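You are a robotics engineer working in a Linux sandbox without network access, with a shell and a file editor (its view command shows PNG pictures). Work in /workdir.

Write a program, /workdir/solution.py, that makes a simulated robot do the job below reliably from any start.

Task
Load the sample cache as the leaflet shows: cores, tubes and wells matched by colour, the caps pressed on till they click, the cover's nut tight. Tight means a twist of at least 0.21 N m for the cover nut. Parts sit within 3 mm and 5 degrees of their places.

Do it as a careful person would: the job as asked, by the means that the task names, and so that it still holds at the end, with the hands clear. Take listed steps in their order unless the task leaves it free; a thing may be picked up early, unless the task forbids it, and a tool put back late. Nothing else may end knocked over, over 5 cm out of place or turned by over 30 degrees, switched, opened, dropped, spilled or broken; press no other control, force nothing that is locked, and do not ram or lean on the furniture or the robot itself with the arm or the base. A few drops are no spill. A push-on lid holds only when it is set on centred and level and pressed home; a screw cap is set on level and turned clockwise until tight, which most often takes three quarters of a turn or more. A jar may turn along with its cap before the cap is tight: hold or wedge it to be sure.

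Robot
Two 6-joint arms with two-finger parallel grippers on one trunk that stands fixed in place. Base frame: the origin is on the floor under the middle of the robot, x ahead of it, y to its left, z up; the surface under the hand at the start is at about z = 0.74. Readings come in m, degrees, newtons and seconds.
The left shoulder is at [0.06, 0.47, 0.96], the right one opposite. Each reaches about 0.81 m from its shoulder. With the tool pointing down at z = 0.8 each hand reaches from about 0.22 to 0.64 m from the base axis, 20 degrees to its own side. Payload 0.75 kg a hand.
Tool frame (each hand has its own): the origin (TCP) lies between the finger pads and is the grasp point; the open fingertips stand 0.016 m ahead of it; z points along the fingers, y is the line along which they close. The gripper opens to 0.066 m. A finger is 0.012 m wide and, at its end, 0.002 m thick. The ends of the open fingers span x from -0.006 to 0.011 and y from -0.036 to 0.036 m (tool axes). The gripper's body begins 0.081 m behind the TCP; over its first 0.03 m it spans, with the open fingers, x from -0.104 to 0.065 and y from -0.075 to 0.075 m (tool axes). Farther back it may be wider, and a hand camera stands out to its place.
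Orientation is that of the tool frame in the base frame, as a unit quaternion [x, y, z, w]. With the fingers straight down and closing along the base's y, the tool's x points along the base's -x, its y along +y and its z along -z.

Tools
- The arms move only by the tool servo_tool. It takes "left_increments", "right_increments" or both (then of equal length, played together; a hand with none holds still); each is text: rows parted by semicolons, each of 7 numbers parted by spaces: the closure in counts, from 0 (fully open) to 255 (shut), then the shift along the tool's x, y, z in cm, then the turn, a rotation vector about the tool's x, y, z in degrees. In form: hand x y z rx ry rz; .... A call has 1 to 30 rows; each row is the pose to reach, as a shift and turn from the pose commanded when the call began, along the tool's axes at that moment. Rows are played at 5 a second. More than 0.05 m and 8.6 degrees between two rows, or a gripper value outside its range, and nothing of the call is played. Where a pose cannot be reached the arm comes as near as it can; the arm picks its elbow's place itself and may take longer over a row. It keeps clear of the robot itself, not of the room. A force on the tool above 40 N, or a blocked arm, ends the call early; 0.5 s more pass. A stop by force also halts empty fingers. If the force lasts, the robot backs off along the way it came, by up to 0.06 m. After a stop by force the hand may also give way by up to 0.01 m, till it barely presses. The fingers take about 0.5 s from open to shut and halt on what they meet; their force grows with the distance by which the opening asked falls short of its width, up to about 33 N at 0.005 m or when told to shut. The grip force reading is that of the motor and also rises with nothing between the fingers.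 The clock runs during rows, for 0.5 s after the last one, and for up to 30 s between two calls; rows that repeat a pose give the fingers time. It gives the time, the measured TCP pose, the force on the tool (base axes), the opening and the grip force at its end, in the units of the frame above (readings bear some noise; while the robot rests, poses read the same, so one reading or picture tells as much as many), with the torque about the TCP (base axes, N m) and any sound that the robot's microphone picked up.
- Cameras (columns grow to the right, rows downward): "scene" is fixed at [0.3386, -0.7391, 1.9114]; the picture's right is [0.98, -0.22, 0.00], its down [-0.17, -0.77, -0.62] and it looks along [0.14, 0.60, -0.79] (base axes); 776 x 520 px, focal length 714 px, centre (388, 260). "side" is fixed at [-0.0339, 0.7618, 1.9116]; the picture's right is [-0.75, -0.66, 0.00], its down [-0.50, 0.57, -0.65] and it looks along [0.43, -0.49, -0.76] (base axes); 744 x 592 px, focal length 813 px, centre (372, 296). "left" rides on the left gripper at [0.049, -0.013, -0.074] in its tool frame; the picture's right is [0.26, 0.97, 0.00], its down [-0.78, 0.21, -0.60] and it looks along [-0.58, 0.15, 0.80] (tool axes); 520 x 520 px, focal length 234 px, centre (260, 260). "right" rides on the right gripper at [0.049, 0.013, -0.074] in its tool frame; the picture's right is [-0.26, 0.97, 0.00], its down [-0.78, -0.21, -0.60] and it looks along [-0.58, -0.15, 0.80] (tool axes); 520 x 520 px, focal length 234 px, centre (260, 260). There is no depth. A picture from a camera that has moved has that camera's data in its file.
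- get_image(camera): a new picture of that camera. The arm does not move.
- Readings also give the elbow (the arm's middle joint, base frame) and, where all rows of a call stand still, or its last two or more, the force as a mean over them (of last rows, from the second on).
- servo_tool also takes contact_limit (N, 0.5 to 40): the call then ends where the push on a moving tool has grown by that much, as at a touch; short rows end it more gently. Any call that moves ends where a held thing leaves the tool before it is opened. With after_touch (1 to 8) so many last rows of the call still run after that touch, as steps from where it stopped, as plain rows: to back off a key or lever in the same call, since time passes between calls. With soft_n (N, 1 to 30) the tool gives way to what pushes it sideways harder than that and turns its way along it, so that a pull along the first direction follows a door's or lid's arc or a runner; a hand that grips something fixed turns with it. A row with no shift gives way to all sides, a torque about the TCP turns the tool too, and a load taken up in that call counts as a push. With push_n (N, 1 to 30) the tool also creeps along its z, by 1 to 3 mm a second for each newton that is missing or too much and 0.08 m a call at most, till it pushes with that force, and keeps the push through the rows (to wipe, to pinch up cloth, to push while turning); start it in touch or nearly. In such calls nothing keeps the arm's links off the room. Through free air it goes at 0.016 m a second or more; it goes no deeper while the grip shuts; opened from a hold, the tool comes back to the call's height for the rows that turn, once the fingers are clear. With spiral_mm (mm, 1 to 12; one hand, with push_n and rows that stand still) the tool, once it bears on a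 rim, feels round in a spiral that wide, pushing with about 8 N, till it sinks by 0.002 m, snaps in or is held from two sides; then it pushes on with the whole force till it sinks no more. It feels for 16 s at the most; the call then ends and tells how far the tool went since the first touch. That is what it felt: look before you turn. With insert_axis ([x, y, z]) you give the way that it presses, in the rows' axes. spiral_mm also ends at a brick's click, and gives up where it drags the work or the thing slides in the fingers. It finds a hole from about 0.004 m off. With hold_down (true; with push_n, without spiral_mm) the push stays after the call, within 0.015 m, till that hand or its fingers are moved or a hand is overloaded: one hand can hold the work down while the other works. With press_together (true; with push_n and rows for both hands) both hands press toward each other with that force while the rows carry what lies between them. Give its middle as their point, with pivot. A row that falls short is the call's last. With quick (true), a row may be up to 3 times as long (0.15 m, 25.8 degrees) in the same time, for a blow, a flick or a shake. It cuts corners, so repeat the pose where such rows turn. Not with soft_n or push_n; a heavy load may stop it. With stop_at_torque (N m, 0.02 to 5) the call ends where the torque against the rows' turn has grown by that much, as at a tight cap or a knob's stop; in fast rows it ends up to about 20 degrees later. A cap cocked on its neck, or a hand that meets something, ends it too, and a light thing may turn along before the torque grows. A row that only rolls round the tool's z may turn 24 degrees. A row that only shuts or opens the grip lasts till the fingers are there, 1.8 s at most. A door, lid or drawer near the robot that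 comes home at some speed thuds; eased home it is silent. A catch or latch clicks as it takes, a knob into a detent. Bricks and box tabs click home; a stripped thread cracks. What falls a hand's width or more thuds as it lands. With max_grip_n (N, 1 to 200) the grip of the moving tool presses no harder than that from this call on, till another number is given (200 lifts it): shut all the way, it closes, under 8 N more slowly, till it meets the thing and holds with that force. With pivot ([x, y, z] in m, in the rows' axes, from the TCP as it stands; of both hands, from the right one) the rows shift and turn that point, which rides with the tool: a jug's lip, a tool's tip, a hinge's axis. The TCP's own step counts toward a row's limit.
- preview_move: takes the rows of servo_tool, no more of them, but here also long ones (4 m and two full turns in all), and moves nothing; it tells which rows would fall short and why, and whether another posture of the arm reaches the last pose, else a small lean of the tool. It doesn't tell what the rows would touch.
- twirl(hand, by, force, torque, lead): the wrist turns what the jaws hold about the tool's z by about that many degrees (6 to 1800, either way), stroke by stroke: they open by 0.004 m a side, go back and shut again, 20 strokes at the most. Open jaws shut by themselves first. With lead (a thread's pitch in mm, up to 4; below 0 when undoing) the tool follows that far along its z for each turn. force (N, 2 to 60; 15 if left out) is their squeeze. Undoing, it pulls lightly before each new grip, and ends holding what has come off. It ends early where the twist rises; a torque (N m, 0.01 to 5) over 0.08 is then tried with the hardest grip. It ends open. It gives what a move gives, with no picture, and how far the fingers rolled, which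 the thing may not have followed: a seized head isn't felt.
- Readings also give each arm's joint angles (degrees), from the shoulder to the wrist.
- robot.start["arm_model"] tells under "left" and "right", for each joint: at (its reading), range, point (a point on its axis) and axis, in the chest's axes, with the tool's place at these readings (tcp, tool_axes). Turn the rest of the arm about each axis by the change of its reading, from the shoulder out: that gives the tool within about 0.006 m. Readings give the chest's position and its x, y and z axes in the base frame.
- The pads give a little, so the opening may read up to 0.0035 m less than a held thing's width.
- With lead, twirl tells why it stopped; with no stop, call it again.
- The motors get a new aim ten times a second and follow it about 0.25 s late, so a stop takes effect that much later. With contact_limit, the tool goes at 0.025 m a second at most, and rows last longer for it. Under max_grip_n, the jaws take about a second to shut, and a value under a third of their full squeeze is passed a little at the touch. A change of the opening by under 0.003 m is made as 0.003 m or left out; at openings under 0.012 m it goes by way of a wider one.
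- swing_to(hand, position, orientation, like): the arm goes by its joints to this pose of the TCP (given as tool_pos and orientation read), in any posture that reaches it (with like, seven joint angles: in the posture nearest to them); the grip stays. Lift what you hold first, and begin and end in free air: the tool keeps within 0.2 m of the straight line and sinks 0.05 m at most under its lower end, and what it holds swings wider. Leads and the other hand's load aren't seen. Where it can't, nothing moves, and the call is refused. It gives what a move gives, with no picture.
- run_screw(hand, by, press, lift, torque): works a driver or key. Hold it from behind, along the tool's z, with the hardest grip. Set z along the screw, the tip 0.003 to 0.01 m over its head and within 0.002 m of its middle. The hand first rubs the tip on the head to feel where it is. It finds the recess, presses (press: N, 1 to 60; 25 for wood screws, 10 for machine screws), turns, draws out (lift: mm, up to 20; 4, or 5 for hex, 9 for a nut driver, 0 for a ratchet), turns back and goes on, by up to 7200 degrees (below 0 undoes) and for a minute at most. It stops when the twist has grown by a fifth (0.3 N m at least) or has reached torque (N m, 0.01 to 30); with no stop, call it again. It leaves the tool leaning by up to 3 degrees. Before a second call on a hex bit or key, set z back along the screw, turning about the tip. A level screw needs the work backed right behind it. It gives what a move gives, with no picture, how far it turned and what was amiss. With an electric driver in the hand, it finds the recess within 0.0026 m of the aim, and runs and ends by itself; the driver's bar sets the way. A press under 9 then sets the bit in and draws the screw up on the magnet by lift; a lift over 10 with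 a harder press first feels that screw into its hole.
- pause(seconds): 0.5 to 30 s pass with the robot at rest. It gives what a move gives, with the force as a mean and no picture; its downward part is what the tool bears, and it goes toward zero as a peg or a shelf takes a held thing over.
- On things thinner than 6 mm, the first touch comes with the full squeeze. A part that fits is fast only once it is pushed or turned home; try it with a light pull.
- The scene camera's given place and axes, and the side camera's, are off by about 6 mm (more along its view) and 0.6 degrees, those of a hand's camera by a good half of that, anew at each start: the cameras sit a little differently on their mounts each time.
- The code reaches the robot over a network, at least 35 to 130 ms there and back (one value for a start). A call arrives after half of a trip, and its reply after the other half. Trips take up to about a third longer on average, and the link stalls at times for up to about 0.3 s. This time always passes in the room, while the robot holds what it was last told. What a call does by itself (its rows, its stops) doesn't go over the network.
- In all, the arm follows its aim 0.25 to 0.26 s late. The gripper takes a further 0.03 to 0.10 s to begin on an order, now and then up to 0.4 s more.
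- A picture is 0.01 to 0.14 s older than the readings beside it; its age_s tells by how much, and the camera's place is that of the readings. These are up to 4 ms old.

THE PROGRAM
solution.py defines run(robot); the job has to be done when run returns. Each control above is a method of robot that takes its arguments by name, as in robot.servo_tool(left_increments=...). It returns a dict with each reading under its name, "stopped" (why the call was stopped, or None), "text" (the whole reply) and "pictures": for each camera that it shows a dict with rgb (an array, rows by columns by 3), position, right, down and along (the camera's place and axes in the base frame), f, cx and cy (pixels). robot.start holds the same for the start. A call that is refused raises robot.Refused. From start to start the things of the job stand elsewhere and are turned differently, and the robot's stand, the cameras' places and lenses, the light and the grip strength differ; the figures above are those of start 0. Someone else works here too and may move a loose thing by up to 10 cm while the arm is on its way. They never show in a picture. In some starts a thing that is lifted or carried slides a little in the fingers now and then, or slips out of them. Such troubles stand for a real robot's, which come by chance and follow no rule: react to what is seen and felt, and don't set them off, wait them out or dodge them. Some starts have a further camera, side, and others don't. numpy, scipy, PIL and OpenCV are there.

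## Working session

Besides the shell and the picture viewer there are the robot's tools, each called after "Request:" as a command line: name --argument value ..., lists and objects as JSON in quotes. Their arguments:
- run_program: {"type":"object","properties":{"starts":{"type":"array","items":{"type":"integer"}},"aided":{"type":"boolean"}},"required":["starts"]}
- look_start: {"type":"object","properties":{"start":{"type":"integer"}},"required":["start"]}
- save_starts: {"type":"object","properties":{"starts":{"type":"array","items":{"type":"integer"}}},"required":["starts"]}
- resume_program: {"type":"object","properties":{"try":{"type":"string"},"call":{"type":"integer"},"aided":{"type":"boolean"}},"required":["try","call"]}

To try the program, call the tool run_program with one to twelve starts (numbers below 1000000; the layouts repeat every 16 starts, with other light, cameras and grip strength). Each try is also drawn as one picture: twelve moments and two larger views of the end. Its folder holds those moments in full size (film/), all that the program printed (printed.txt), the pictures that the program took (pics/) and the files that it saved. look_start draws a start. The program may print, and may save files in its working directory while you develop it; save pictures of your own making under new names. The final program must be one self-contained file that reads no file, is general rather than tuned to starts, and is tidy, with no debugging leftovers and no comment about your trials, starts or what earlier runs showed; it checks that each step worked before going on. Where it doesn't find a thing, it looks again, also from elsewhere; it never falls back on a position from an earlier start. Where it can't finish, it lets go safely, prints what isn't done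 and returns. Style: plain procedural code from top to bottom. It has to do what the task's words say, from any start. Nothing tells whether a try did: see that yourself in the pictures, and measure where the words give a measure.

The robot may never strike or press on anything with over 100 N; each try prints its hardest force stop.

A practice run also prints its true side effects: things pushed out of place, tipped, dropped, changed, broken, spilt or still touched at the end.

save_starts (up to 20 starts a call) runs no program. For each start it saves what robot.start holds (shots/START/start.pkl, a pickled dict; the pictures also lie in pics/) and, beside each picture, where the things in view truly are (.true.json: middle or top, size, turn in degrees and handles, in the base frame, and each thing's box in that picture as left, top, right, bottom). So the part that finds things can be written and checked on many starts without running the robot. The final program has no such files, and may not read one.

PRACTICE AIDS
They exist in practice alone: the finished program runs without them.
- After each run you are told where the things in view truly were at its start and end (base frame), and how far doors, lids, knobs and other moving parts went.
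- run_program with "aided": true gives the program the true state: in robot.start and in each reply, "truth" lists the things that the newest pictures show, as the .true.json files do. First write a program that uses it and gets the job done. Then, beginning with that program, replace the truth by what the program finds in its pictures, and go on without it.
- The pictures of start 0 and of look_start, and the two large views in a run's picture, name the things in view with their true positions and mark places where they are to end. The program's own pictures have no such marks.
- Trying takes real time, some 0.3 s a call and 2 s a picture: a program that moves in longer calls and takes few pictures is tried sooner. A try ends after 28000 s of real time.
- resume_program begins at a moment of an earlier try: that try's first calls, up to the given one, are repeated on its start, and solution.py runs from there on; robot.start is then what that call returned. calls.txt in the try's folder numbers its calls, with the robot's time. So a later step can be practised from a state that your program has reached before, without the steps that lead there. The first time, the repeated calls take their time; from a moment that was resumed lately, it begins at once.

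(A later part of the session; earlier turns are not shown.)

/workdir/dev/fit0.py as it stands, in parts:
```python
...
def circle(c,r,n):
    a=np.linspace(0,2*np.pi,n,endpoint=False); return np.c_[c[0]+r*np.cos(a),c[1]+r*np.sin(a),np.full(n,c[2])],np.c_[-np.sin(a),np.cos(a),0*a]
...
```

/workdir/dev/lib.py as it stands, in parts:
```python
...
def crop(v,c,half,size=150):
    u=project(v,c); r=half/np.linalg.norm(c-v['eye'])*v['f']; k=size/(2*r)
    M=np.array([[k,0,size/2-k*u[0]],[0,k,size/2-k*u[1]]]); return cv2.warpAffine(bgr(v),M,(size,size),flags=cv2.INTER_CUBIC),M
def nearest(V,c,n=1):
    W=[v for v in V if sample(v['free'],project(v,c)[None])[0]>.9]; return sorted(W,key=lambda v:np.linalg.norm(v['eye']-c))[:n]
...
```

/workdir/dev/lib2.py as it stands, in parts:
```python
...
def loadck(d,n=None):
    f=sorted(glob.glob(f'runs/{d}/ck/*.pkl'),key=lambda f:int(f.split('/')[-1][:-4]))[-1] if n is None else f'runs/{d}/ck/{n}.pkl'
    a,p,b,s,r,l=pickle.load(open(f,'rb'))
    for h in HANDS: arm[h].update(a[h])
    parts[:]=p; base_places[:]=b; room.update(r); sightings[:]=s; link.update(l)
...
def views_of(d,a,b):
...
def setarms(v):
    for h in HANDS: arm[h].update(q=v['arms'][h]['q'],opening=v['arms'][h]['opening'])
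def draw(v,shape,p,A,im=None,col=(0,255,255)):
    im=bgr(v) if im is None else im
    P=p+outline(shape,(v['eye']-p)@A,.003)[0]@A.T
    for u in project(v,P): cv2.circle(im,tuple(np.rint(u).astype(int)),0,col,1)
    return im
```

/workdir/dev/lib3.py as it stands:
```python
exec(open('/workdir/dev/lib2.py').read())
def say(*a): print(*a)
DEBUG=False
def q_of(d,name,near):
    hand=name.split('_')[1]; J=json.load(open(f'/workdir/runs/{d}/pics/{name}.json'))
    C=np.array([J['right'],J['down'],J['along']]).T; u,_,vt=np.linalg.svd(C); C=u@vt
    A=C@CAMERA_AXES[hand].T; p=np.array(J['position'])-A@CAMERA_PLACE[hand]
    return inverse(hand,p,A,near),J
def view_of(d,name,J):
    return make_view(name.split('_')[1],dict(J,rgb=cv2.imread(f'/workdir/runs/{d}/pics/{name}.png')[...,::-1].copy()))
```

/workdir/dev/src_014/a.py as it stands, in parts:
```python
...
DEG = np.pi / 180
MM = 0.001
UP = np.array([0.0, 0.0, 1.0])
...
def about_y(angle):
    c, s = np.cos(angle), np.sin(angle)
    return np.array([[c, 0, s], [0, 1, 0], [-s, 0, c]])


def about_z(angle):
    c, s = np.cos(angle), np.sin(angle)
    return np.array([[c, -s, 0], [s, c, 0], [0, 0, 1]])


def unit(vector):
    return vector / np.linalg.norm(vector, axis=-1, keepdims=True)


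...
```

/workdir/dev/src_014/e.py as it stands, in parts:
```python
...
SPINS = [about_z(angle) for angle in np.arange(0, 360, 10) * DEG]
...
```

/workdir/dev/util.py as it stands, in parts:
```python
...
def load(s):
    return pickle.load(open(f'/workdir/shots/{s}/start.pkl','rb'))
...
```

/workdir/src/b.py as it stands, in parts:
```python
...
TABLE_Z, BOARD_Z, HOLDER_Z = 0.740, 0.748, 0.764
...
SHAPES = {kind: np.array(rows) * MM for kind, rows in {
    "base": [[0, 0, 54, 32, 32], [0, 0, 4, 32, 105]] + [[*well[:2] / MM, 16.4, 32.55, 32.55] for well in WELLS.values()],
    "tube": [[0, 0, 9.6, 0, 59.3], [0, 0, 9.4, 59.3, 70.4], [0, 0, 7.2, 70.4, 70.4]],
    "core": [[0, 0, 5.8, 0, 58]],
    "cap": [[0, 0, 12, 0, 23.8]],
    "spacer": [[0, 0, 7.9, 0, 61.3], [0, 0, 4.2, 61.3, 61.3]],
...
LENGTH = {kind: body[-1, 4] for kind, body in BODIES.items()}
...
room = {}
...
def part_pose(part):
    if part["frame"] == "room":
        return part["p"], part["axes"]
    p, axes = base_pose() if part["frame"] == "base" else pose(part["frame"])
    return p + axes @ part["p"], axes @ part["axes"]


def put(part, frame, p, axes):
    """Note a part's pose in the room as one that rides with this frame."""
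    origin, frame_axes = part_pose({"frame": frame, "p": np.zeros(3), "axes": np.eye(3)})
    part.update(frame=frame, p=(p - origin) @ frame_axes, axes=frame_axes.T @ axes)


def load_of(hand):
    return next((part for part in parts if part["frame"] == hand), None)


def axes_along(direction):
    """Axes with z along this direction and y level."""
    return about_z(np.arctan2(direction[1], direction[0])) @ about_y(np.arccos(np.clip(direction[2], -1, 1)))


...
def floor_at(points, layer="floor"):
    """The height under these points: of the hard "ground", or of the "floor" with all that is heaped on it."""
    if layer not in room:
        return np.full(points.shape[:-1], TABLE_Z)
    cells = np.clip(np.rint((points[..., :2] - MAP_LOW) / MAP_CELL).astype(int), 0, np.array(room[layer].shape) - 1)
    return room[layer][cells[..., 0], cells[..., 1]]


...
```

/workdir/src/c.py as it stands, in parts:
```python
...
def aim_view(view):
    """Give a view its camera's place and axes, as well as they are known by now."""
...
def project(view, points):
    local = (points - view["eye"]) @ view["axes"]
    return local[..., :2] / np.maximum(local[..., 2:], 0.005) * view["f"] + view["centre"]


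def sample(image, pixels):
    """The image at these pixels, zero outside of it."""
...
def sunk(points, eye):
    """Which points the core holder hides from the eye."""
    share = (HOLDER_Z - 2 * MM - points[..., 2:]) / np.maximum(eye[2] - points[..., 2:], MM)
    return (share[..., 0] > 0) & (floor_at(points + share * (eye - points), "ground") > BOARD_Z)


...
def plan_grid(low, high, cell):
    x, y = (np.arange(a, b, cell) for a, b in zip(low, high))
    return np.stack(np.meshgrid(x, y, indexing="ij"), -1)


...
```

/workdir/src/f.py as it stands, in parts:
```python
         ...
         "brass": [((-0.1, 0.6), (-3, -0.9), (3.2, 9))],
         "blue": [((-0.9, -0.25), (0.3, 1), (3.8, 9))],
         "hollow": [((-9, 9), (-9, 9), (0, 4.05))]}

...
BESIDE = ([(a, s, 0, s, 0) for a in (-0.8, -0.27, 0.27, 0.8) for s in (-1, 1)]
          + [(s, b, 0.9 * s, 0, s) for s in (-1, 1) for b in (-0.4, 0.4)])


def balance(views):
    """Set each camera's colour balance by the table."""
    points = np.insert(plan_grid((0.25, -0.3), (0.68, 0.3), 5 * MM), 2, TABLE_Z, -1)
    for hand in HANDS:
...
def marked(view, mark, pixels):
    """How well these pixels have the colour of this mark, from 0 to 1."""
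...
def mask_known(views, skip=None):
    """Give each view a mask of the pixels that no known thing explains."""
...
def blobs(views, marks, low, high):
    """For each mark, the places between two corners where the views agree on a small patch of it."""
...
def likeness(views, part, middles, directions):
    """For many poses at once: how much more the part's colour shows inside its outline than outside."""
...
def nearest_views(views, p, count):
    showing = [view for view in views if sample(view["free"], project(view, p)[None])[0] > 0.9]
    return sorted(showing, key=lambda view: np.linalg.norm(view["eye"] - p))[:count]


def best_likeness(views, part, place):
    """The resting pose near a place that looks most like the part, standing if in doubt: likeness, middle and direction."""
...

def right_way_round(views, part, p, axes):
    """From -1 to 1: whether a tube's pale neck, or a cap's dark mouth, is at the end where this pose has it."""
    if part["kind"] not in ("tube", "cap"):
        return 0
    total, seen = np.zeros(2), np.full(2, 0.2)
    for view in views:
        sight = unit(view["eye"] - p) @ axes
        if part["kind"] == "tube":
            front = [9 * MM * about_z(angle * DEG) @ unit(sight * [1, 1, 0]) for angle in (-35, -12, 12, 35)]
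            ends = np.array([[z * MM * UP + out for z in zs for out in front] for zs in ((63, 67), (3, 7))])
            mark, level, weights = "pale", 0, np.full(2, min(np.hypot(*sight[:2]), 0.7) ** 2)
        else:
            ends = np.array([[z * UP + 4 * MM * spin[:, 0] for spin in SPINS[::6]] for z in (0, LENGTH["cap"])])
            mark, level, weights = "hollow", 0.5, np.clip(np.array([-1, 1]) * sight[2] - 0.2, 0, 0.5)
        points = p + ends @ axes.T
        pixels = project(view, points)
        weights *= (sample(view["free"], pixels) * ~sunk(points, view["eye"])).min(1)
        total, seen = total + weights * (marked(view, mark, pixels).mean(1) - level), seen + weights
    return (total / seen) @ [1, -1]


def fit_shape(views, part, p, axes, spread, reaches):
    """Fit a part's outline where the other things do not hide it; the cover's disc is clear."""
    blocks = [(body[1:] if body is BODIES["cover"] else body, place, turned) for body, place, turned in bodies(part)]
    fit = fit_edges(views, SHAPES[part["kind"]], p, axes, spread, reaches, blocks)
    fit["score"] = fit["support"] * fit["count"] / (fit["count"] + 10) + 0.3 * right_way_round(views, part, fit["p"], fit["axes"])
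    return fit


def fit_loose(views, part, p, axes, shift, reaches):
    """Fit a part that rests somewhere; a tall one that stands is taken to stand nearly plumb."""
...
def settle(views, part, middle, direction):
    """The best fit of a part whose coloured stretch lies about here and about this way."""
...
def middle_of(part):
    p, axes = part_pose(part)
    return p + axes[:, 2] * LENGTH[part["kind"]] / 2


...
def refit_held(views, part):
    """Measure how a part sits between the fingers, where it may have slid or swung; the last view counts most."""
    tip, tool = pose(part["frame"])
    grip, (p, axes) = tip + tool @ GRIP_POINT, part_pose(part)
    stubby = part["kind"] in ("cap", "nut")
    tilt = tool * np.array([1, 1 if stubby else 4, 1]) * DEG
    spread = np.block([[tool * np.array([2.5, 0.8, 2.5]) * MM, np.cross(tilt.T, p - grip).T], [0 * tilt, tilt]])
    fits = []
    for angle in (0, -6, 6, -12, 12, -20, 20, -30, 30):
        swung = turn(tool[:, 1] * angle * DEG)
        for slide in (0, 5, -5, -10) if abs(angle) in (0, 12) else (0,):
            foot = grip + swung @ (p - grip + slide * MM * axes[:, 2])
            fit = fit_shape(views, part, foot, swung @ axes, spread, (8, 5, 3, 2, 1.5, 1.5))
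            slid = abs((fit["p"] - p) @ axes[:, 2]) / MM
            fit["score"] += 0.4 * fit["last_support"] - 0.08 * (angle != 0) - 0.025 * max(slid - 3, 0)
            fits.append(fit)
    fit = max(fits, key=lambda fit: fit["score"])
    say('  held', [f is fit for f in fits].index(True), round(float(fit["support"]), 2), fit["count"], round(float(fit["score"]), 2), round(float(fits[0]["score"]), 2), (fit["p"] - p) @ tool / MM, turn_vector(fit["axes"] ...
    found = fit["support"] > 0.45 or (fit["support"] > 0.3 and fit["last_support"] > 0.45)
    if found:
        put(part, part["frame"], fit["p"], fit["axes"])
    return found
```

View /workdir/v/a.png

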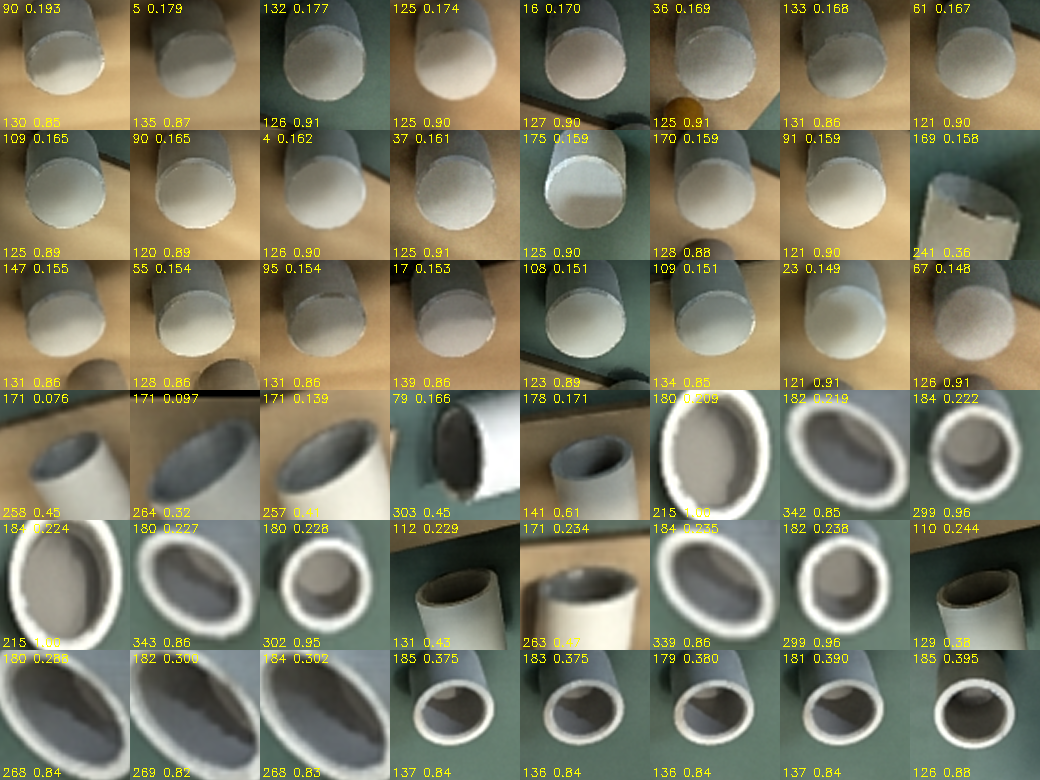

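```bash
cd /workdir; export OMP_NUM_THREADS=1 OPENBLAS_NUM_THREADS=1; cat > dev/t53.py <<'E'
src=open('/workdir/dev/t52.py').read().split("if __name__")[0]; exec(src)
def step(e,ri,ro,S,how):
    v,o=e['v'],e['o']; ring=np.array([[r*MM*s[:,0] for s in SPINS[::2]] for r in (ri,ro)])
    px=project(v,e['c']+ring@o['axes'].T)
    sh=np.array([(x,y) for x in np.arange(-S,S+.1,.5) for y in np.arange(-S,S+.1,.5)])
    L=np.log(sample(v['rgb'],px+sh[:,None,None]).mean(-1)+8)
    return how(np.abs(L[:,0]-L[:,1]),1).min(),sample(v['free'],px).min()
for ri,ro in ((7.5,10.5),(8,10.5),(8,10),(7,10),(8.3,10.8)):
  for S in (1,2):
    for how in (np.mean,np.median):
        for e in E: e['r'],e['free']=step(e,ri,ro,S,how)
        F=[e for e in E if e['free']>.9]
        a=np.array([e['r'] for e in F if not e['mouth']]); b=np.array([e['r'] for e in F if e['mouth']])
        print(ri,ro,S,how.__name__,np.percentile(a,[50,90,99,100])*100,np.sort(b)[:6]*100,np.median(b).round(2))
E
python3 dev/t53.py
```

```text
7.5 10.5 1 mean [ 2.19  4.66  9.01 14.11] [ 4.19  7.39  8.4  16.09 17.28 29.83] 0.45
7.5 10.5 1 median [1.32 2.96 5.07 7.16] [ 3.22  4.61  6.27 11.04 14.98 24.76] 0.43
7.5 10.5 2 mean [ 2.11  3.8   8.23 14.11] [ 4.19  6.07  6.58 13.92 16.09 17.98] 0.36
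7.5 10.5 2 median [1.22 2.34 4.4  5.97] [ 3.12  3.22  4.12  5.29  9.01 12.05] 0.24
8 10.5 1 mean [ 2.09  4.02  8.43 13.47] [ 3.82  7.28  7.82 14.42 16.61 23.29] 0.39
8 10.5 1 median [1.25 2.57 4.63 6.41] [ 3.24  5.44  5.78  8.5  14.09 19.19] 0.33
8 10.5 2 mean [ 2.05  3.4   8.19 13.47] [ 3.82  6.02  6.19 11.89 14.42 14.64] 0.34
8 10.5 2 median [1.14 2.11 3.89 5.42] [ 3.24  4.04  4.18  5.29  9.1  10.74] 0.23
8 10 1 mean [1.15 2.57 5.7  8.16] [ 3.38  5.    6.46 10.93 11.04 19.61] 0.29
8 10 1 median [0.79 1.71 2.92 4.12] [ 2.08  3.61  3.87  5.62 12.3  14.69] 0.23
8 10 2 mean [1.13 2.35 4.58 7.53] [ 3.35  3.38  5.    9.44 11.04 11.21] 0.23
8 10 2 median [0.74 1.42 2.44 2.94] [2.03 2.08 3.31 4.54 6.62 8.51] 0.15
7 10 1 mean [ 1.36  3.5   7.28 12.41] [ 4.76  6.1   8.31 10.59 13.13 24.4 ] 0.42
7 10 1 median [0.93 2.61 4.68 5.68] [ 4.04  4.32  6.13  7.55 12.73 14.12] 0.42
7 10 2 mean [ 1.32  3.25  5.6  11.94] [ 4.76  4.81  5.76 10.59 13.13 18.18] 0.29
7 10 2 median [0.86 2.21 3.3  4.64] [ 3.5   4.04  4.32  6.35  7.94 10.94] 0.19
8.3 10.8 1 mean [ 3.66  6.06 12.83 14.62] [ 5.49  7.78  8.99 14.85 19.44 23.88] 0.44
8.3 10.8 1 median [1.93 3.39 6.1  8.79] [ 3.92  4.94  5.24  9.4  13.25 17.61] 0.35
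8.3 10.8 2 mean [ 3.39  5.37  9.52 14.62] [ 5.49  6.13  6.51 13.3  14.85 15.02] 0.36
8.3 10.8 2 median [1.66 2.76 5.05 5.91] [ 3.92  4.    4.74  4.94  7.78 10.36] 0.3
```

```bash
cd /workdir; export OMP_NUM_THREADS=1 OPENBLAS_NUM_THREADS=1; cp -r src dev/src_017; python3 - <<'E'
s=open('src/f.py').read()
a=s.index('def right_way_round'); b=s.index('def fit_shape')
s=s[:a]+'''def right_way_round(views, part, p, axes):
    """From -1 to 1: whether a tube's pale neck, or the step in light from a cap's rim to its inside, is at the proper end."""
    if part["kind"] not in ("tube", "cap"):
        return 0
    total, seen = np.zeros(2), np.full(2, 0.2)
    for view in views:
        sight = unit(view["eye"] - p) @ axes
        if part["kind"] == "tube":
            front = [9 * MM * about_z(angle * DEG) @ unit(sight * [1, 1, 0]) for angle in (-35, -12, 12, 35)]
            points = p + np.array([[z * MM * UP + out for z in zs for out in front] for zs in ((63, 67), (3, 7))]) @ axes.T
            signs, weights = marked(view, "pale", project(view, points)).mean(1), np.full(2, min(np.hypot(*sight[:2]), 0.7) ** 2)
        else:
            points = p + CAP_ENDS @ axes.T
            light = np.log(sample(view["rgb"], project(view, points) + PIXEL_SHIFTS).mean(-1) + 8)
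            steps = np.median(np.abs(light[..., ::2] - light[..., 1::2]), -1).min(0)
            signs, weights = np.clip((steps - 0.05) / 0.06, -0.5, 0.5), np.clip(np.array([-1, 1]) * sight[2] - 0.2, 0, 0.5)
        weights *= (sample(view["free"], project(view, points)) * ~sunk(points, view["eye"])).min(1)
        total, seen = total + weights * signs, seen + weights
    return (total / seen) @ [1, -1]


'''+s[b:]
s=s.replace('''         "blue": [((-0.9, -0.25), (0.3, 1), (3.8, 9))],
         "hollow": [((-9, 9), (-9, 9), (0, 4.05))]}''','''         "blue": [((-0.9, -0.25), (0.3, 1), (3.8, 9))]}''')
s=s.replace('''for b in (-0.4, 0.4)])
''','''for b in (-0.4, 0.4)])

# Pairs of points inside of a cap's rim and on it, at the open and at the closed end.
CAP_ENDS = np.array([[z * UP + radius * MM * spin[:, 0] for spin in SPINS[::2] for radius in (7, 10)] for z in (0, LENGTH["cap"])])
PIXEL_SHIFTS = plan_grid((-1, -1), (1.1, 1.1), 0.5).reshape(-1, 1, 1, 2)
''')
s=s.replace('''    if found:
        put(part, part["frame"], fit["p"], fit["axes"])
    return found''','''    if found:
        p, axes = fit["p"], fit["axes"]
        if part["kind"] == "cap" and right_way_round(views, part, p, axes) < -0.25:
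            p, axes = p + axes[:, 2] * LENGTH["cap"], axes @ about_y(np.pi)
            say('  NOTE cap turned over in the hand')
        put(part, part["frame"], p, axes)
    return found''')
open('src/f.py','w').write(s)
E
cat > dev/t54.py <<'E'
exec(open('/workdir/dev/lib3.py').read())
D=pickle.load(open('dev/caps.pkl','rb')); part={'kind':'cap'}; R=[]
for i,o in enumerate(D):
    room['ground']=o['ground']; r=right_way_round(o['views'],part,o['p'],o['axes']); R.append(r)
    if r<.3: print(i,o['d'],o['n'],o['what'],o['axes'][:,2],o['tilt'],round(r,2))
print(np.percentile(R,[10,50,90]))
import re,os
say=lambda *a:None; rs=[]
for d in ['017_start819','016_start4162','014_start10','014_start3','014_start7','013_start1','014_start12','014_start14']:
    T=open(f'runs/{d}/out.txt').read()
    for n,h in [(int(b),a) for a,b in re.findall(r'^== cap None (left|right) call (\d+)',T,re.M)][:9]:
        loadck(d,n); part=load_of(h)
        V=[v for v in views_of(d,n,n+12) if v['hand']==h][:1]; loadck(d,n); part=load_of(h)
        if not V or V[0]['arms'][h]['opening']<.015 or V[0]['arms'][h]['opening']>.03: continue
        setarms(V[0]); aim_view(V[0]); z0=part['axes'][:,2].copy(); ok=refit_held(V,part); print(d,n,ok,'flipped' if z0@part['axes'][:,2]<0 else '',round(right_way_round(V,part,*part_pose(part)),2),end=' | ')
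    print()
E
python3 dev/t54.py
```

```text
28 014_start10 197 survey [ 0.08  1.   -0.06] 89 0.0
36 014_start11 410 close [-0.01 -0.    1.  ] 0 0.22
65 014_start3 190 survey [-0.99  0.1  -0.02] 89 0.1
69 014_start3 453 close [-0.99  0.11  0.05] 89 0.02
80 014_start6 192 survey [-0.97 -0.25 -0.02] 88 0.25
94 014_start8 192 survey [-0.98  0.19 -0.04] 89 0.28
108 016_start4162 411 close [-0.01 -0.    1.  ] 0 0.28
116 016_start4168 191 survey [-0.99  0.13 -0.02] 89 0.19
124 016_start4170 191 survey [0.04 1.   0.02] 89 0.01
127 016_start4170 458 close [ 0.04  1.   -0.02] 89 0.29
132 017_start812 775 close [-0.01 -0.01  1.  ] 0 0.24
150 017_start815 191 survey [-1.   -0.08 -0.02] 89 0.16
169 017_start819 190 survey [-1.    0.08 -0.01] 89 0.08
171 017_start819 736 survey [-0.99 -0.11 -0.05] 89 -0.09
172 017_start819 736 close [-0.99  0.1   0.05] 89 0.04
174 017_start819 769 close [-0.71  0.71 -0.03] 88 0.09
178 017_start819 941 close [-0.99 -0.11 -0.02] 89 -0.38
179 017_start819 966 close [-0.01  0.01  1.  ] 180 -0.42
180 017_start819 1123 survey [-0.    0.01  1.  ] 180 -0.45
181 017_start819 1123 close [0.   0.02 1.  ] 180 -0.42
182 017_start819 1281 survey [-0.  0.  1.] 180 -0.44
183 017_start819 1281 close [-0.    0.01  1.  ] 180 -0.42
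184 017_start819 1446 survey [-0.01  0.01  1.  ] None -0.45
185 017_start819 1446 close [-0.    0.02  1.  ] None -0.42
[0.23 0.42 0.45]
017_start819 751 True  0.0 | 017_start819 783 True  0.0 | 017_start819 807 True  0.0 | 017_start819 922 True  0.0 | 017_start819 956 True  0.0 | 017_start819 980 True  0.0 | 017_start819 994 True  0.0 | 
016_start4162 425 True  0.0 | 016_start4162 462 True  0.0 | 016_start4162 515 True  0.0 | 016_start4162 540 True  0.0 | 016_start4162 564 True  0.0 | 
014_start10 405 True  0.0 | 014_start10 439 True  0.0 | 014_start10 475 True  0.0 | 014_start10 500 True  0.0 | 
014_start3 397 True  0.0 | 014_start3 432 True  0.0 | 014_start3 467 True  0.0 | 014_start3 491 True  0.0 | 014_start3 515 True  0.0 | 014_start3 527 True  0.0 | 014_start3 536 True  0.0 | 014_start3 546 True  0.0 | 014_start3 555 True  0.0 | 
014_start7 404 True  0.0 | 014_start7 440 True  0.0 | 014_start7 474 True  0.0 | 
013_start1 461 True  0.0 | 013_start1 492 True  0.0 | 013_start1 505 True  0.0 | 013_start1 536 True  0.0 | 013_start1 548 True  0.0 | 
014_start12 447 True  0.0 | 014_start12 484 True  0.0 | 014_start12 520 True  0.0 | 
014_start14 545 True  0.0 | 014_start14 581 True  0.0 | 014_start14 615 True  0.0 | 
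```

```bash
cd /workdir; export OMP_NUM_THREADS=1 OPENBLAS_NUM_THREADS=1; cat > dev/t55.py <<'E'
exec(open('/workdir/dev/lib3.py').read())
import re,os
say=lambda *a:None; ims=[]
for d in ['017_start819','016_start4162','014_start3','013_start1']:
    T=open(f'runs/{d}/out.txt').read()
    for n,h in [(int(b),a) for a,b in re.findall(r'^== cap None (left|right) call (\d+)',T,re.M)][:9]:
        loadck(d,n); part=load_of(h)
        V=[v for v in views_of(d,n,n+12) if v['hand']==h][:1]; loadck(d,n); part=load_of(h)
        if not V or V[0]['arms'][h]['opening']<.015 or V[0]['arms'][h]['opening']>.03: continue
        setarms(V[0]); v=aim_view(V[0]); z0=part['axes'][:,2].copy(); ok=refit_held(V,part); p,A=part_pose(part)
        px=project(v,p+CAP_ENDS@A.T); light=np.log(sample(v["rgb"], px + PIXEL_SHIFTS).mean(-1) + 8)
        st=np.median(np.abs(light[..., ::2] - light[..., 1::2]), -1).min(0)
        print(d,n,z0@part['axes'][:,2]<0,sample(v['free'],px).mean(1),unit(v['eye']-p)@A[:,2],st,right_way_round(V,part,p,A))
        im,M=crop(v,middle_of(part),.025,160)
        for u in px[1]: cv2.circle(im,tuple(np.rint(M@np.r_[u,1]).astype(int)),1,(0,255,255))
        ims.append(im)
ims+=[ims[0]*0]*(-len(ims)%7)
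cv2.imwrite('v/a.png',np.vstack([np.hstack(ims[i:i+7]) for i in range(0,len(ims),7)]))
E
python3 dev/t55.py
```

```text
017_start819 751 False [0.94 1.  ] -0.38530513162156077 [0.29 0.06] 0.0
017_start819 783 False [1.   0.83] 0.9829445080619248 [0.02 0.01] 0.0
017_start819 807 False [1.   0.92] 0.8088386291001156 [0.06 0.06] 0.0
017_start819 922 False [1.   0.89] 0.7780722424759531 [0.05 0.03] 0.0
017_start819 956 False [1.   0.81] 0.9862643212934197 [0.08 0.37] 0.0
017_start819 980 False [1.   0.94] 0.7698706466303004 [0.06 0.59] 0.0
017_start819 994 False [1.   0.92] 0.7554933618405443 [0.12 0.93] 0.0
016_start4162 425 False [0.94 0.92] 0.7854449041177862 [0.06 0.07] 0.0
016_start4162 462 False [0.94 0.92] 0.7823846449960122 [0.05 0.07] 0.0
016_start4162 515 False [0.92 1.  ] -0.5737535320740238 [0.16 0.12] 0.0
016_start4162 540 False [1.   0.83] 0.9941816482207595 [0.03 0.02] 0.0
016_start4162 564 False [1.   0.94] 0.7864138490335615 [0.05 0.05] 0.0
014_start3 397 False [1.   0.89] 0.7700767521631684 [0.05 0.04] 0.0
014_start3 432 False [1.   0.92] 0.8072438600149408 [0.04 0.03] 0.0
014_start3 467 False [0.89 1.  ] -0.39056780076778613 [0.24 0.05] 0.0
014_start3 491 False [1.   0.83] 0.9890312573833964 [0.01 0.02] 0.0
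014_start3 515 False [1.   0.89] 0.8090647716640078 [0.09 0.03] 0.0
014_start3 527 False [1.   0.89] 0.8021921148016103 [0.07 0.03] 0.0
014_start3 536 False [1.   0.89] 0.7984735883202605 [0.06 0.03] 0.0
014_start3 546 False [1.   0.89] 0.7983471668834106 [0.06 0.02] 0.0
014_start3 555 False [1.   0.89] 0.7982388837058112 [0.05 0.02] 0.0
013_start1 461 False [1.   0.94] 0.7904280969179918 [0.15 0.03] 0.0
013_start1 492 False [1.   0.92] 0.8005840907404542 [0.1  0.06] 0.0
013_start1 505 False [1.   0.92] 0.8025306792273644 [0.09 0.05] 0.0
013_start1 536 False [0.94 0.94] 0.7466025762754878 [0.07 0.04] 0.0
013_start1 548 False [0.94 0.94] 0.7490551395598903 [0.06 0.04] 0.0
```

View /workdir/v/a.png

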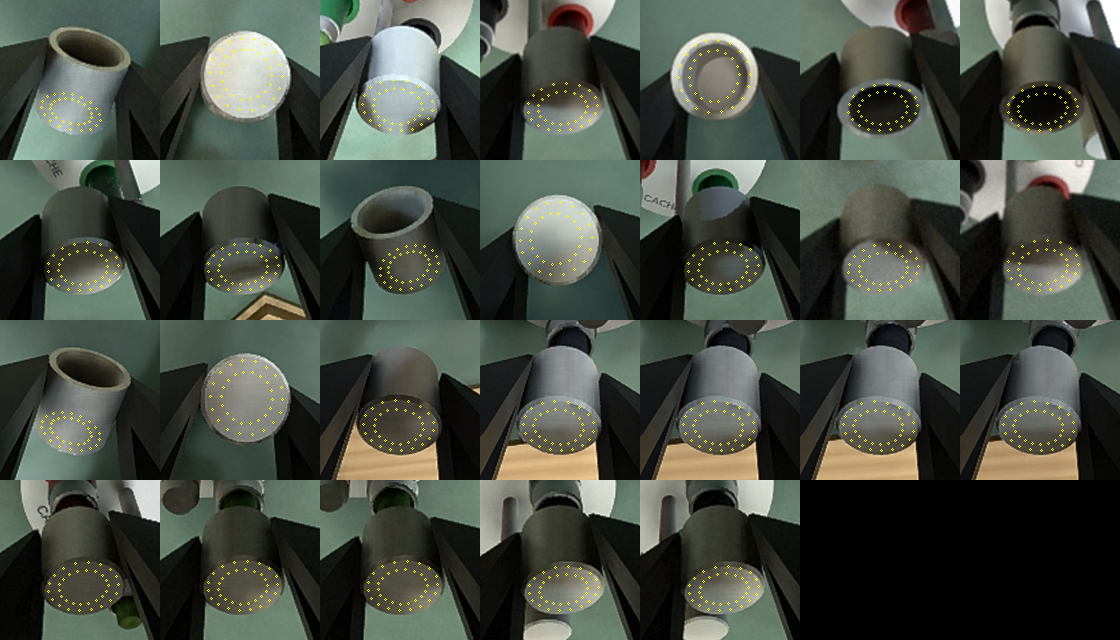

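```bash
cd /workdir; export OMP_NUM_THREADS=1 OPENBLAS_NUM_THREADS=1; python3 - <<'E'
s=open('src/f.py').read()
old=s[s.index('            steps = np.median('):s.index('        total, seen = total + weights * signs')]
new='''            steps = np.median(np.abs(light[..., ::2] - light[..., 1::2]), -1).min(0) * np.linalg.norm(view["eye"] - p)
            signs, weights = np.clip(np.log(steps / 0.0095 + 1e-9), -0.5, 0.5), np.clip(np.array([-1, 1]) * sight[2] - 0.2, 0, 0.5)
        shown = sample(view["free"], project(view, points)) * ~sunk(points, view["eye"])
        weights *= shown.mean(1) > (0.99 if part["kind"] == "tube" else 0.75)
'''
s=s.replace(old,new); open('src/f.py','w').write(s)
E
cat > dev/t56.py <<'E'
src=open('/workdir/dev/t53.py').read().split("for ri,ro")[0]; exec(src)
for e in E: e['r'],e['free']=step(e,7,10,1,np.median); e['r']*=np.linalg.norm(e['v']['eye']-e['o']['p'])
F=[e for e in E if e['free']>.9]
for near in (1,0):
    a=np.array([e['r'] for e in F if not e['mouth'] and (e['dist']<.19)==near]); b=np.array([e['r'] for e in F if e['mouth'] and (e['dist']<.19)==near])
    print(np.percentile(a,[50,90,99,100])*1000,np.sort(b)[:8]*1000)
E
python3 dev/t56.py; python3 dev/t54.py
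```

```text
[2.58 4.41 6.01 7.92] [11.7  24.43 29.26 63.83 79.68 87.81 90.16 90.86]
[ 1.86  5.66 11.68 18.98] [10.74 11.61 16.62 34.92 42.82 82.65 99.37 99.77]
15 013_start2 190 survey [-1.   -0.04 -0.03] 89 0.25
28 014_start10 197 survey [ 0.08  1.   -0.06] 89 0.0
59 014_start15 191 survey [-1.   -0.08 -0.03] 89 0.25
65 014_start3 190 survey [-0.99  0.1  -0.02] 89 -0.06
69 014_start3 453 close [-0.99  0.11  0.05] 89 0.02
80 014_start6 192 survey [-0.97 -0.25 -0.02] 88 0.27
94 014_start8 192 survey [-0.98  0.19 -0.04] 89 0.11
116 016_start4168 191 survey [-0.99  0.13 -0.02] 89 -0.08
124 016_start4170 191 survey [0.04 1.   0.02] 89 0.09
150 017_start815 191 survey [-1.   -0.08 -0.02] 89 -0.03
159 017_start818 189 survey [-1.   -0.02 -0.03] 89 0.18
169 017_start819 190 survey [-1.    0.08 -0.01] 89 -0.11
171 017_start819 736 survey [-0.99 -0.11 -0.05] 89 -0.26
172 017_start819 736 close [-0.99  0.1   0.05] 89 0.18
174 017_start819 769 close [-0.71  0.71 -0.03] 88 0.29
178 017_start819 941 close [-0.99 -0.11 -0.02] 89 -0.3
179 017_start819 966 close [-0.01  0.01  1.  ] 180 -0.42
180 017_start819 1123 survey [-0.    0.01  1.  ] 180 -0.45
181 017_start819 1123 close [0.   0.02 1.  ] 180 -0.42
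182 017_start819 1281 survey [-0.  0.  1.] 180 -0.45
183 017_start819 1281 close [-0.    0.01  1.  ] 180 -0.42
184 017_start819 1446 survey [-0.01  0.01  1.  ] None -0.45
185 017_start819 1446 close [-0.    0.02  1.  ] None -0.42
[0.22 0.42 0.45]
017_start819 751 True  0.24 | 017_start819 783 True  0.36 | 017_start819 807 True  0.26 | 017_start819 922 True  0.36 | 017_start819 956 True flipped 0.36 | 017_start819 980 True flipped 0.35 | 017_start819 994 True flipped 0.34 | 
016_start4162 425 True  0.18 | 016_start4162 462 True  0.14 | 016_start4162 515 True  0.3 | 016_start4162 540 True  0.36 | 016_start4162 564 True  0.36 | 
014_start10 405 True  0.36 | 014_start10 439 True  0.36 | 014_start10 475 True  0.36 | 014_start10 500 True  0.31 | 
014_start3 397 True  0.36 | 014_start3 432 True  0.36 | 014_start3 467 True  0.24 | 014_start3 491 True  0.36 | 014_start3 515 True  0.36 | 014_start3 527 True  0.36 | 014_start3 536 True  0.36 | 014_start3 546 True  0.36 | 014_start3 555 True  0.36 | 
014_start7 404 True  0.22 | 014_start7 440 True  0.36 | 014_start7 474 True  0.15 | 
013_start1 461 True  0.36 | 013_start1 492 True  0.26 | 013_start1 505 True  0.36 | 013_start1 536 True  0.36 | 013_start1 548 True  0.36 | 
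014_start12 447 True  0.36 | 014_start12 484 True  0.36 | 014_start12 520 True  0.36 | 
014_start14 545 True  0.36 | 014_start14 581 True  0.36 | 014_start14 615 True  0.35 | 
```

```bash
cd /workdir; export OMP_NUM_THREADS=1 OPENBLAS_NUM_THREADS=1; python3 - <<'E'
s=open('src/f.py').read()
s=s.replace('''-1).min(0) * np.linalg.norm(view["eye"] - p)
''','''-1).min(0) * np.linalg.norm(view["eye"] - p) ** 0.5
''').replace('steps / 0.0095 + 1e-9','steps / 0.031 + 1e-9'); open('src/f.py','w').write(s)
E
python3 dev/t54.py | cut -c1-250; grep -n "stock\|NOTE\|LOST" runs/017_start817/out.txt | tail -12 | cut -c1-260; ls runs/017_start817/ck | sort -n | tail -8
```

```text
28 014_start10 197 survey [ 0.08  1.   -0.06] 89 0.0
65 014_start3 190 survey [-0.99  0.1  -0.02] 89 0.24
69 014_start3 453 close [-0.99  0.11  0.05] 89 0.01
80 014_start6 192 survey [-0.97 -0.25 -0.02] 88 0.27
124 016_start4170 191 survey [0.04 1.   0.02] 89 0.16
150 017_start815 191 survey [-1.   -0.08 -0.02] 89 0.23
169 017_start819 190 survey [-1.    0.08 -0.01] 89 0.22
171 017_start819 736 survey [-0.99 -0.11 -0.05] 89 0.02
178 017_start819 941 close [-0.99 -0.11 -0.02] 89 -0.21
179 017_start819 966 close [-0.01  0.01  1.  ] 180 -0.42
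180 017_start819 1123 survey [-0.    0.01  1.  ] 180 -0.45
181 017_start819 1123 close [0.   0.02 1.  ] 180 -0.42
182 017_start819 1281 survey [-0.  0.  1.] 180 -0.45
183 017_start819 1281 close [-0.    0.01  1.  ] 180 -0.42
184 017_start819 1446 survey [-0.01  0.01  1.  ] None -0.45
185 017_start819 1446 close [-0.    0.02  1.  ] None -0.42
[0.31 0.42 0.45]
017_start819 751 True  0.24 | 017_start819 783 True  0.36 | 017_start819 807 True  0.31 | 017_start819 922 True  0.36 | 017_start819 956 True flipped 0.36 | 017_start819 980 True flipped 0.35 | 017_start819 994 True flipped 0.34 | 
016_start4162 425 True  0.23 | 016_start4162 462 True  0.19 | 016_start4162 515 True  0.29 | 016_start4162 540 True  0.36 | 016_start4162 564 True  0.36 | 
014_start10 405 True  0.36 | 014_start10 439 True  0.36 | 014_start10 475 True  0.36 | 014_start10 500 True  0.36 | 
014_start3 397 True  0.36 | 014_start3 432 True  0.36 | 014_start3 467 True  0.24 | 014_start3 491 True  0.36 | 014_start3 515 True  0.36 | 014_start3 527 True  0.36 | 014_start3 536 True  0.36 | 014_start3 546 True  0.36 | 014_start3 555 True  0.36 
014_start7 404 True  0.27 | 014_start7 440 True  0.36 | 014_start7 474 True  0.19 | 
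013_start1 461 True  0.36 | 013_start1 492 True  0.32 | 013_start1 505 True  0.36 | 013_start1 536 True  0.36 | 013_start1 548 True  0.36 | 
014_start12 447 True  0.36 | 014_start12 484 True  0.36 | 014_start12 520 True  0.36 | 
014_start14 545 True  0.36 | 014_start14 581 True  0.36 | 014_start14 615 True  0.35 | 
57:  NOTE test release tube black 0.006 346
59:  LOST 0.0
61:stock rtube:base gtube:base btube:None rcore:1.62/1.8 gcore:1.60/0.8 bcore:1.65/1.8 cap:1.79/0.3 cap:1.72/1.3 cap:1.71/0.4 spacer:1.73/0.6 cover:1.70/1.0 nut:1.40/1.2 call 413
62:stock rtube:base gtube:base btube:None rcore:1.65/1.4 gcore:1.56/0.9 bcore:1.69/2.0 cap:1.82/0.3 cap:1.76/1.3 cap:1.70/0.6 spacer:1.77/1.0 cover:1.71/1.9 nut:1.39/0.7 call 457
64:stock rtube:base gtube:base btube:None rcore:1.61/1.7 gcore:1.63/0.2 bcore:1.65/1.1 cap:1.82/1.0 cap:1.75/0.9 cap:1.70/0.7 spacer:1.69/1.6 cover:1.67/2.4 nut:1.31/1.1 call 519
65:stock rtube:base gtube:base btube:None rcore:1.64/1.2 gcore:1.61/0.2 bcore:1.65/1.4 cap:1.83/0.7 cap:1.73/1.2 cap:1.71/0.7 spacer:1.74/1.5 cover:1.68/1.3 nut:1.31/1.1 call 563
67:stock rtube:base gtube:base btube:None rcore:1.62/1.3 gcore:1.60/0.2 bcore:1.64/1.0 cap:1.75/0.9 cap:1.75/0.3 cap:1.72/0.5 spacer:1.70/1.1 cover:1.65/2.0 nut:1.35/1.2 call 625
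68:stock rtube:base gtube:base btube:None rcore:1.62/1.4 gcore:1.59/0.1 bcore:1.66/1.1 cap:1.79/0.4 cap:1.76/0.5 cap:1.74/0.9 spacer:1.75/1.3 cover:1.68/1.3 nut:1.34/1.4 call 669
70:stock rtube:base gtube:base btube:None rcore:1.59/0.5 gcore:1.61/0.1 bcore:1.66/0.7 cap:1.80/0.5 cap:1.74/0.9 cap:1.71/0.7 spacer:1.69/0.3 cover:1.66/0.5 nut:1.33/1.4 call 731
71:stock rtube:base gtube:base btube:None rcore:1.64/1.3 gcore:1.59/0.3 bcore:1.62/1.3 cap:1.79/1.0 cap:1.78/1.3 cap:1.72/0.9 spacer:1.75/0.6 cover:1.68/0.6 nut:1.34/1.2 call 775
73:stock rtube:base gtube:base btube:None rcore:1.62/1.0 gcore:1.57/0.5 bcore:1.65/1.8 cap:1.81/0.8 cap:1.78/1.1 cap:1.70/0.7 spacer:1.70/1.5 cover:1.68/1.3 nut:1.30/1.3 call 837
74:stock rtube:base gtube:base btube:None rcore:1.63/1.0 gcore:1.57/1.2 bcore:1.68/1.8 cap:1.79/0.8 cap:1.75/1.3 cap:1.73/0.7 spacer:1.75/0.4 cover:1.68/1.6 nut:1.27/1.2 call 881
331.pkl
348.pkl
351.pkl
457.pkl
563.pkl
669.pkl
775.pkl
881.pkl
```

```bash
cd /workdir; export OMP_NUM_THREADS=1 OPENBLAS_NUM_THREADS=1; cat > dev/t57.py <<'E'
exec(open('/workdir/dev/lib3.py').read())
stock_report=lambda:''
d='017_start817'; loadck(d,457); V=views_of(d,352,457); loadck(d,457)
for v in V: aim_view(v)
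T=[t for v in V for t in v['truth'] or [] if t['name']=='black tube'][0]; print(T)
c=np.array(T['centre']); part=[p for p in parts if p['kind']=='tube' and p['colour']=='black'][0]
balance(V); mask_known(V)
places=blobs(V,['black'],[.2,-.48,TABLE_Z+.006],[.73,.56,TABLE_Z+.08])['black']; print(places*1000)
for pl in list(places[:4])+[c]:
    s,m,dr=best_likeness(V,part,pl); f=settle(V,part,m,dr); print(round(s,2),m*1000,dr,floor_at(m),floor_at(m,'ground'),'fit',round(f['support'],2),round(f['score'],2),f['count'],f['p']*1000,f['axes'][:,2])
W=nearest(V,c,6); rows=[]
for k in range(2):
    row=[]
    for v in W:
        w=dict(v)
        if k: w['rgb']=draw(v,SHAPES['tube'],f['p'],f['axes'],im=(bgr(v)*(.5+.5*v['open'][...,None])).astype(np.uint8))[...,::-1]
        row.append(crop(w,c,.06,200)[0])
    rows.append(np.hstack(row))
cv2.imwrite('v/a.png',np.vstack(rows))
E
python3 dev/t57.py
```

```text
{'name': 'black tube', 'centre': [0.615, 0.276, 0.763], 'size': [0.02, 0.02, 0.07], 'yaw': 63.0, 'tilt': 117, 'foot_top_z': [0.735, 0.792]}
[[592. 276. 774.]
 [448. 468. 746.]
 [692.  60. 746.]
 [676.  96. 746.]
 [564. 232. 766.]
 [564. 180. 762.]]
0.49 [589.66 278.48 781.41] [ 0.44 -0.09 -0.89] 0.764 0.764 fit 0.21 0.21 358 [590.09 276.58 747.53] [0.   0.01 1.  ]
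0.33 [433.99 459.81 772.6 ] [ 0.46  0.15 -0.88] 0.74 0.74 fit 0.22 0.21 316 [448.13 466.71 747.87] [-0.47 -0.21  0.86]
0.25 [669.92 104.41 752.01] [-0.39  0.92  0.06] 0.74 0.74 fit 0.38 0.34 240 [667.21 132.9  746.67] [ 0.29 -0.95  0.13]
0.24 [668.5   88.59 758.24] [ 0.26 -0.92  0.31] 0.74 0.74 fit 0.39 0.37 338 [666.46 122.54 750.02] [ 0.15 -0.95  0.28]
0.48 [592.25 276.93 774.55] [ 0.51 -0.24 -0.83] 0.764 0.764 fit 0.32 0.32 360 [608.31 266.06 748.39] [-0.53  0.29  0.8 ]
```

View /workdir/v/a.png

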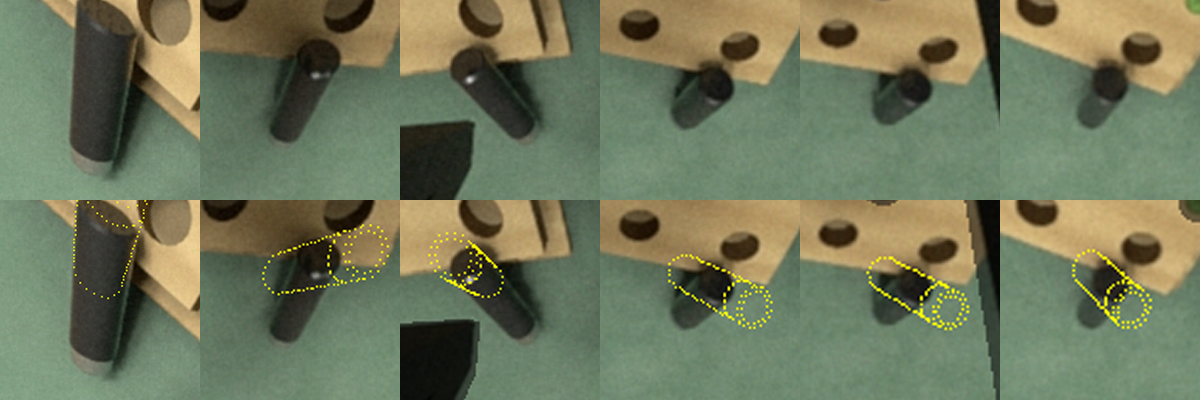

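```bash
cd /workdir; export OMP_NUM_THREADS=1 OPENBLAS_NUM_THREADS=1; cat > dev/t58.py <<'E'
exec(open('/workdir/dev/t57.py').read().split("places=blobs")[0])
best=None
for yaw in range(-60,61,10):
    w=about_z(yaw*DEG)@about_y(117*DEG)[:,2]; W=nearest_views(V,c,4)
    f=fit_loose(W,part,c-w*.0352,axes_along(w),3*MM,(6,4,2.5,1.5,1.5))
    if best is None or f['score']>best['score']: best=f
f=best; print(f['support'],f['score'],f['p']*1000,f['axes'][:,2]); m=f['p']+f['axes'][:,2]*.0296
W=nearest_views(V,c,7); print(m*1000,floor_at(m),likeness(W,part,m[None],f['axes'][:,2][None]),[likeness([v],part,m[None],f['axes'][:,2][None]).round(2) for v in W])
rows=[]
for k in range(3):
    row=[]
    for v in W:
        w=dict(v)
        if k==1: w['rgb']=draw(v,SHAPES['tube'],f['p'],f['axes'],im=(bgr(v)*(.5+.5*v['open'][...,None])).astype(np.uint8))[...,::-1]
        if k==2: w['rgb']=np.dstack([v['black']]*3)
        row.append(crop(w,c,.06,160)[0])
    rows.append(np.hstack(row))
cv2.imwrite('v/a.png',np.vstack(rows))
E
python3 dev/t58.py
```

```text
{'name': 'black tube', 'centre': [0.615, 0.276, 0.763], 'size': [0.02, 0.02, 0.07], 'yaw': 63.0, 'tilt': 117, 'foot_top_z': [0.735, 0.792]}
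0.7492835 0.8581799425187921 [585.39 276.09 778.23] [ 0.89 -0.03 -0.46]
[611.7  275.16 764.7 ] 0.764 [0.48] [array([0.57]), array([0.51]), array([0.44]), array([0.18]), array([0.1]), array([0.09]), array([0.11])]
```

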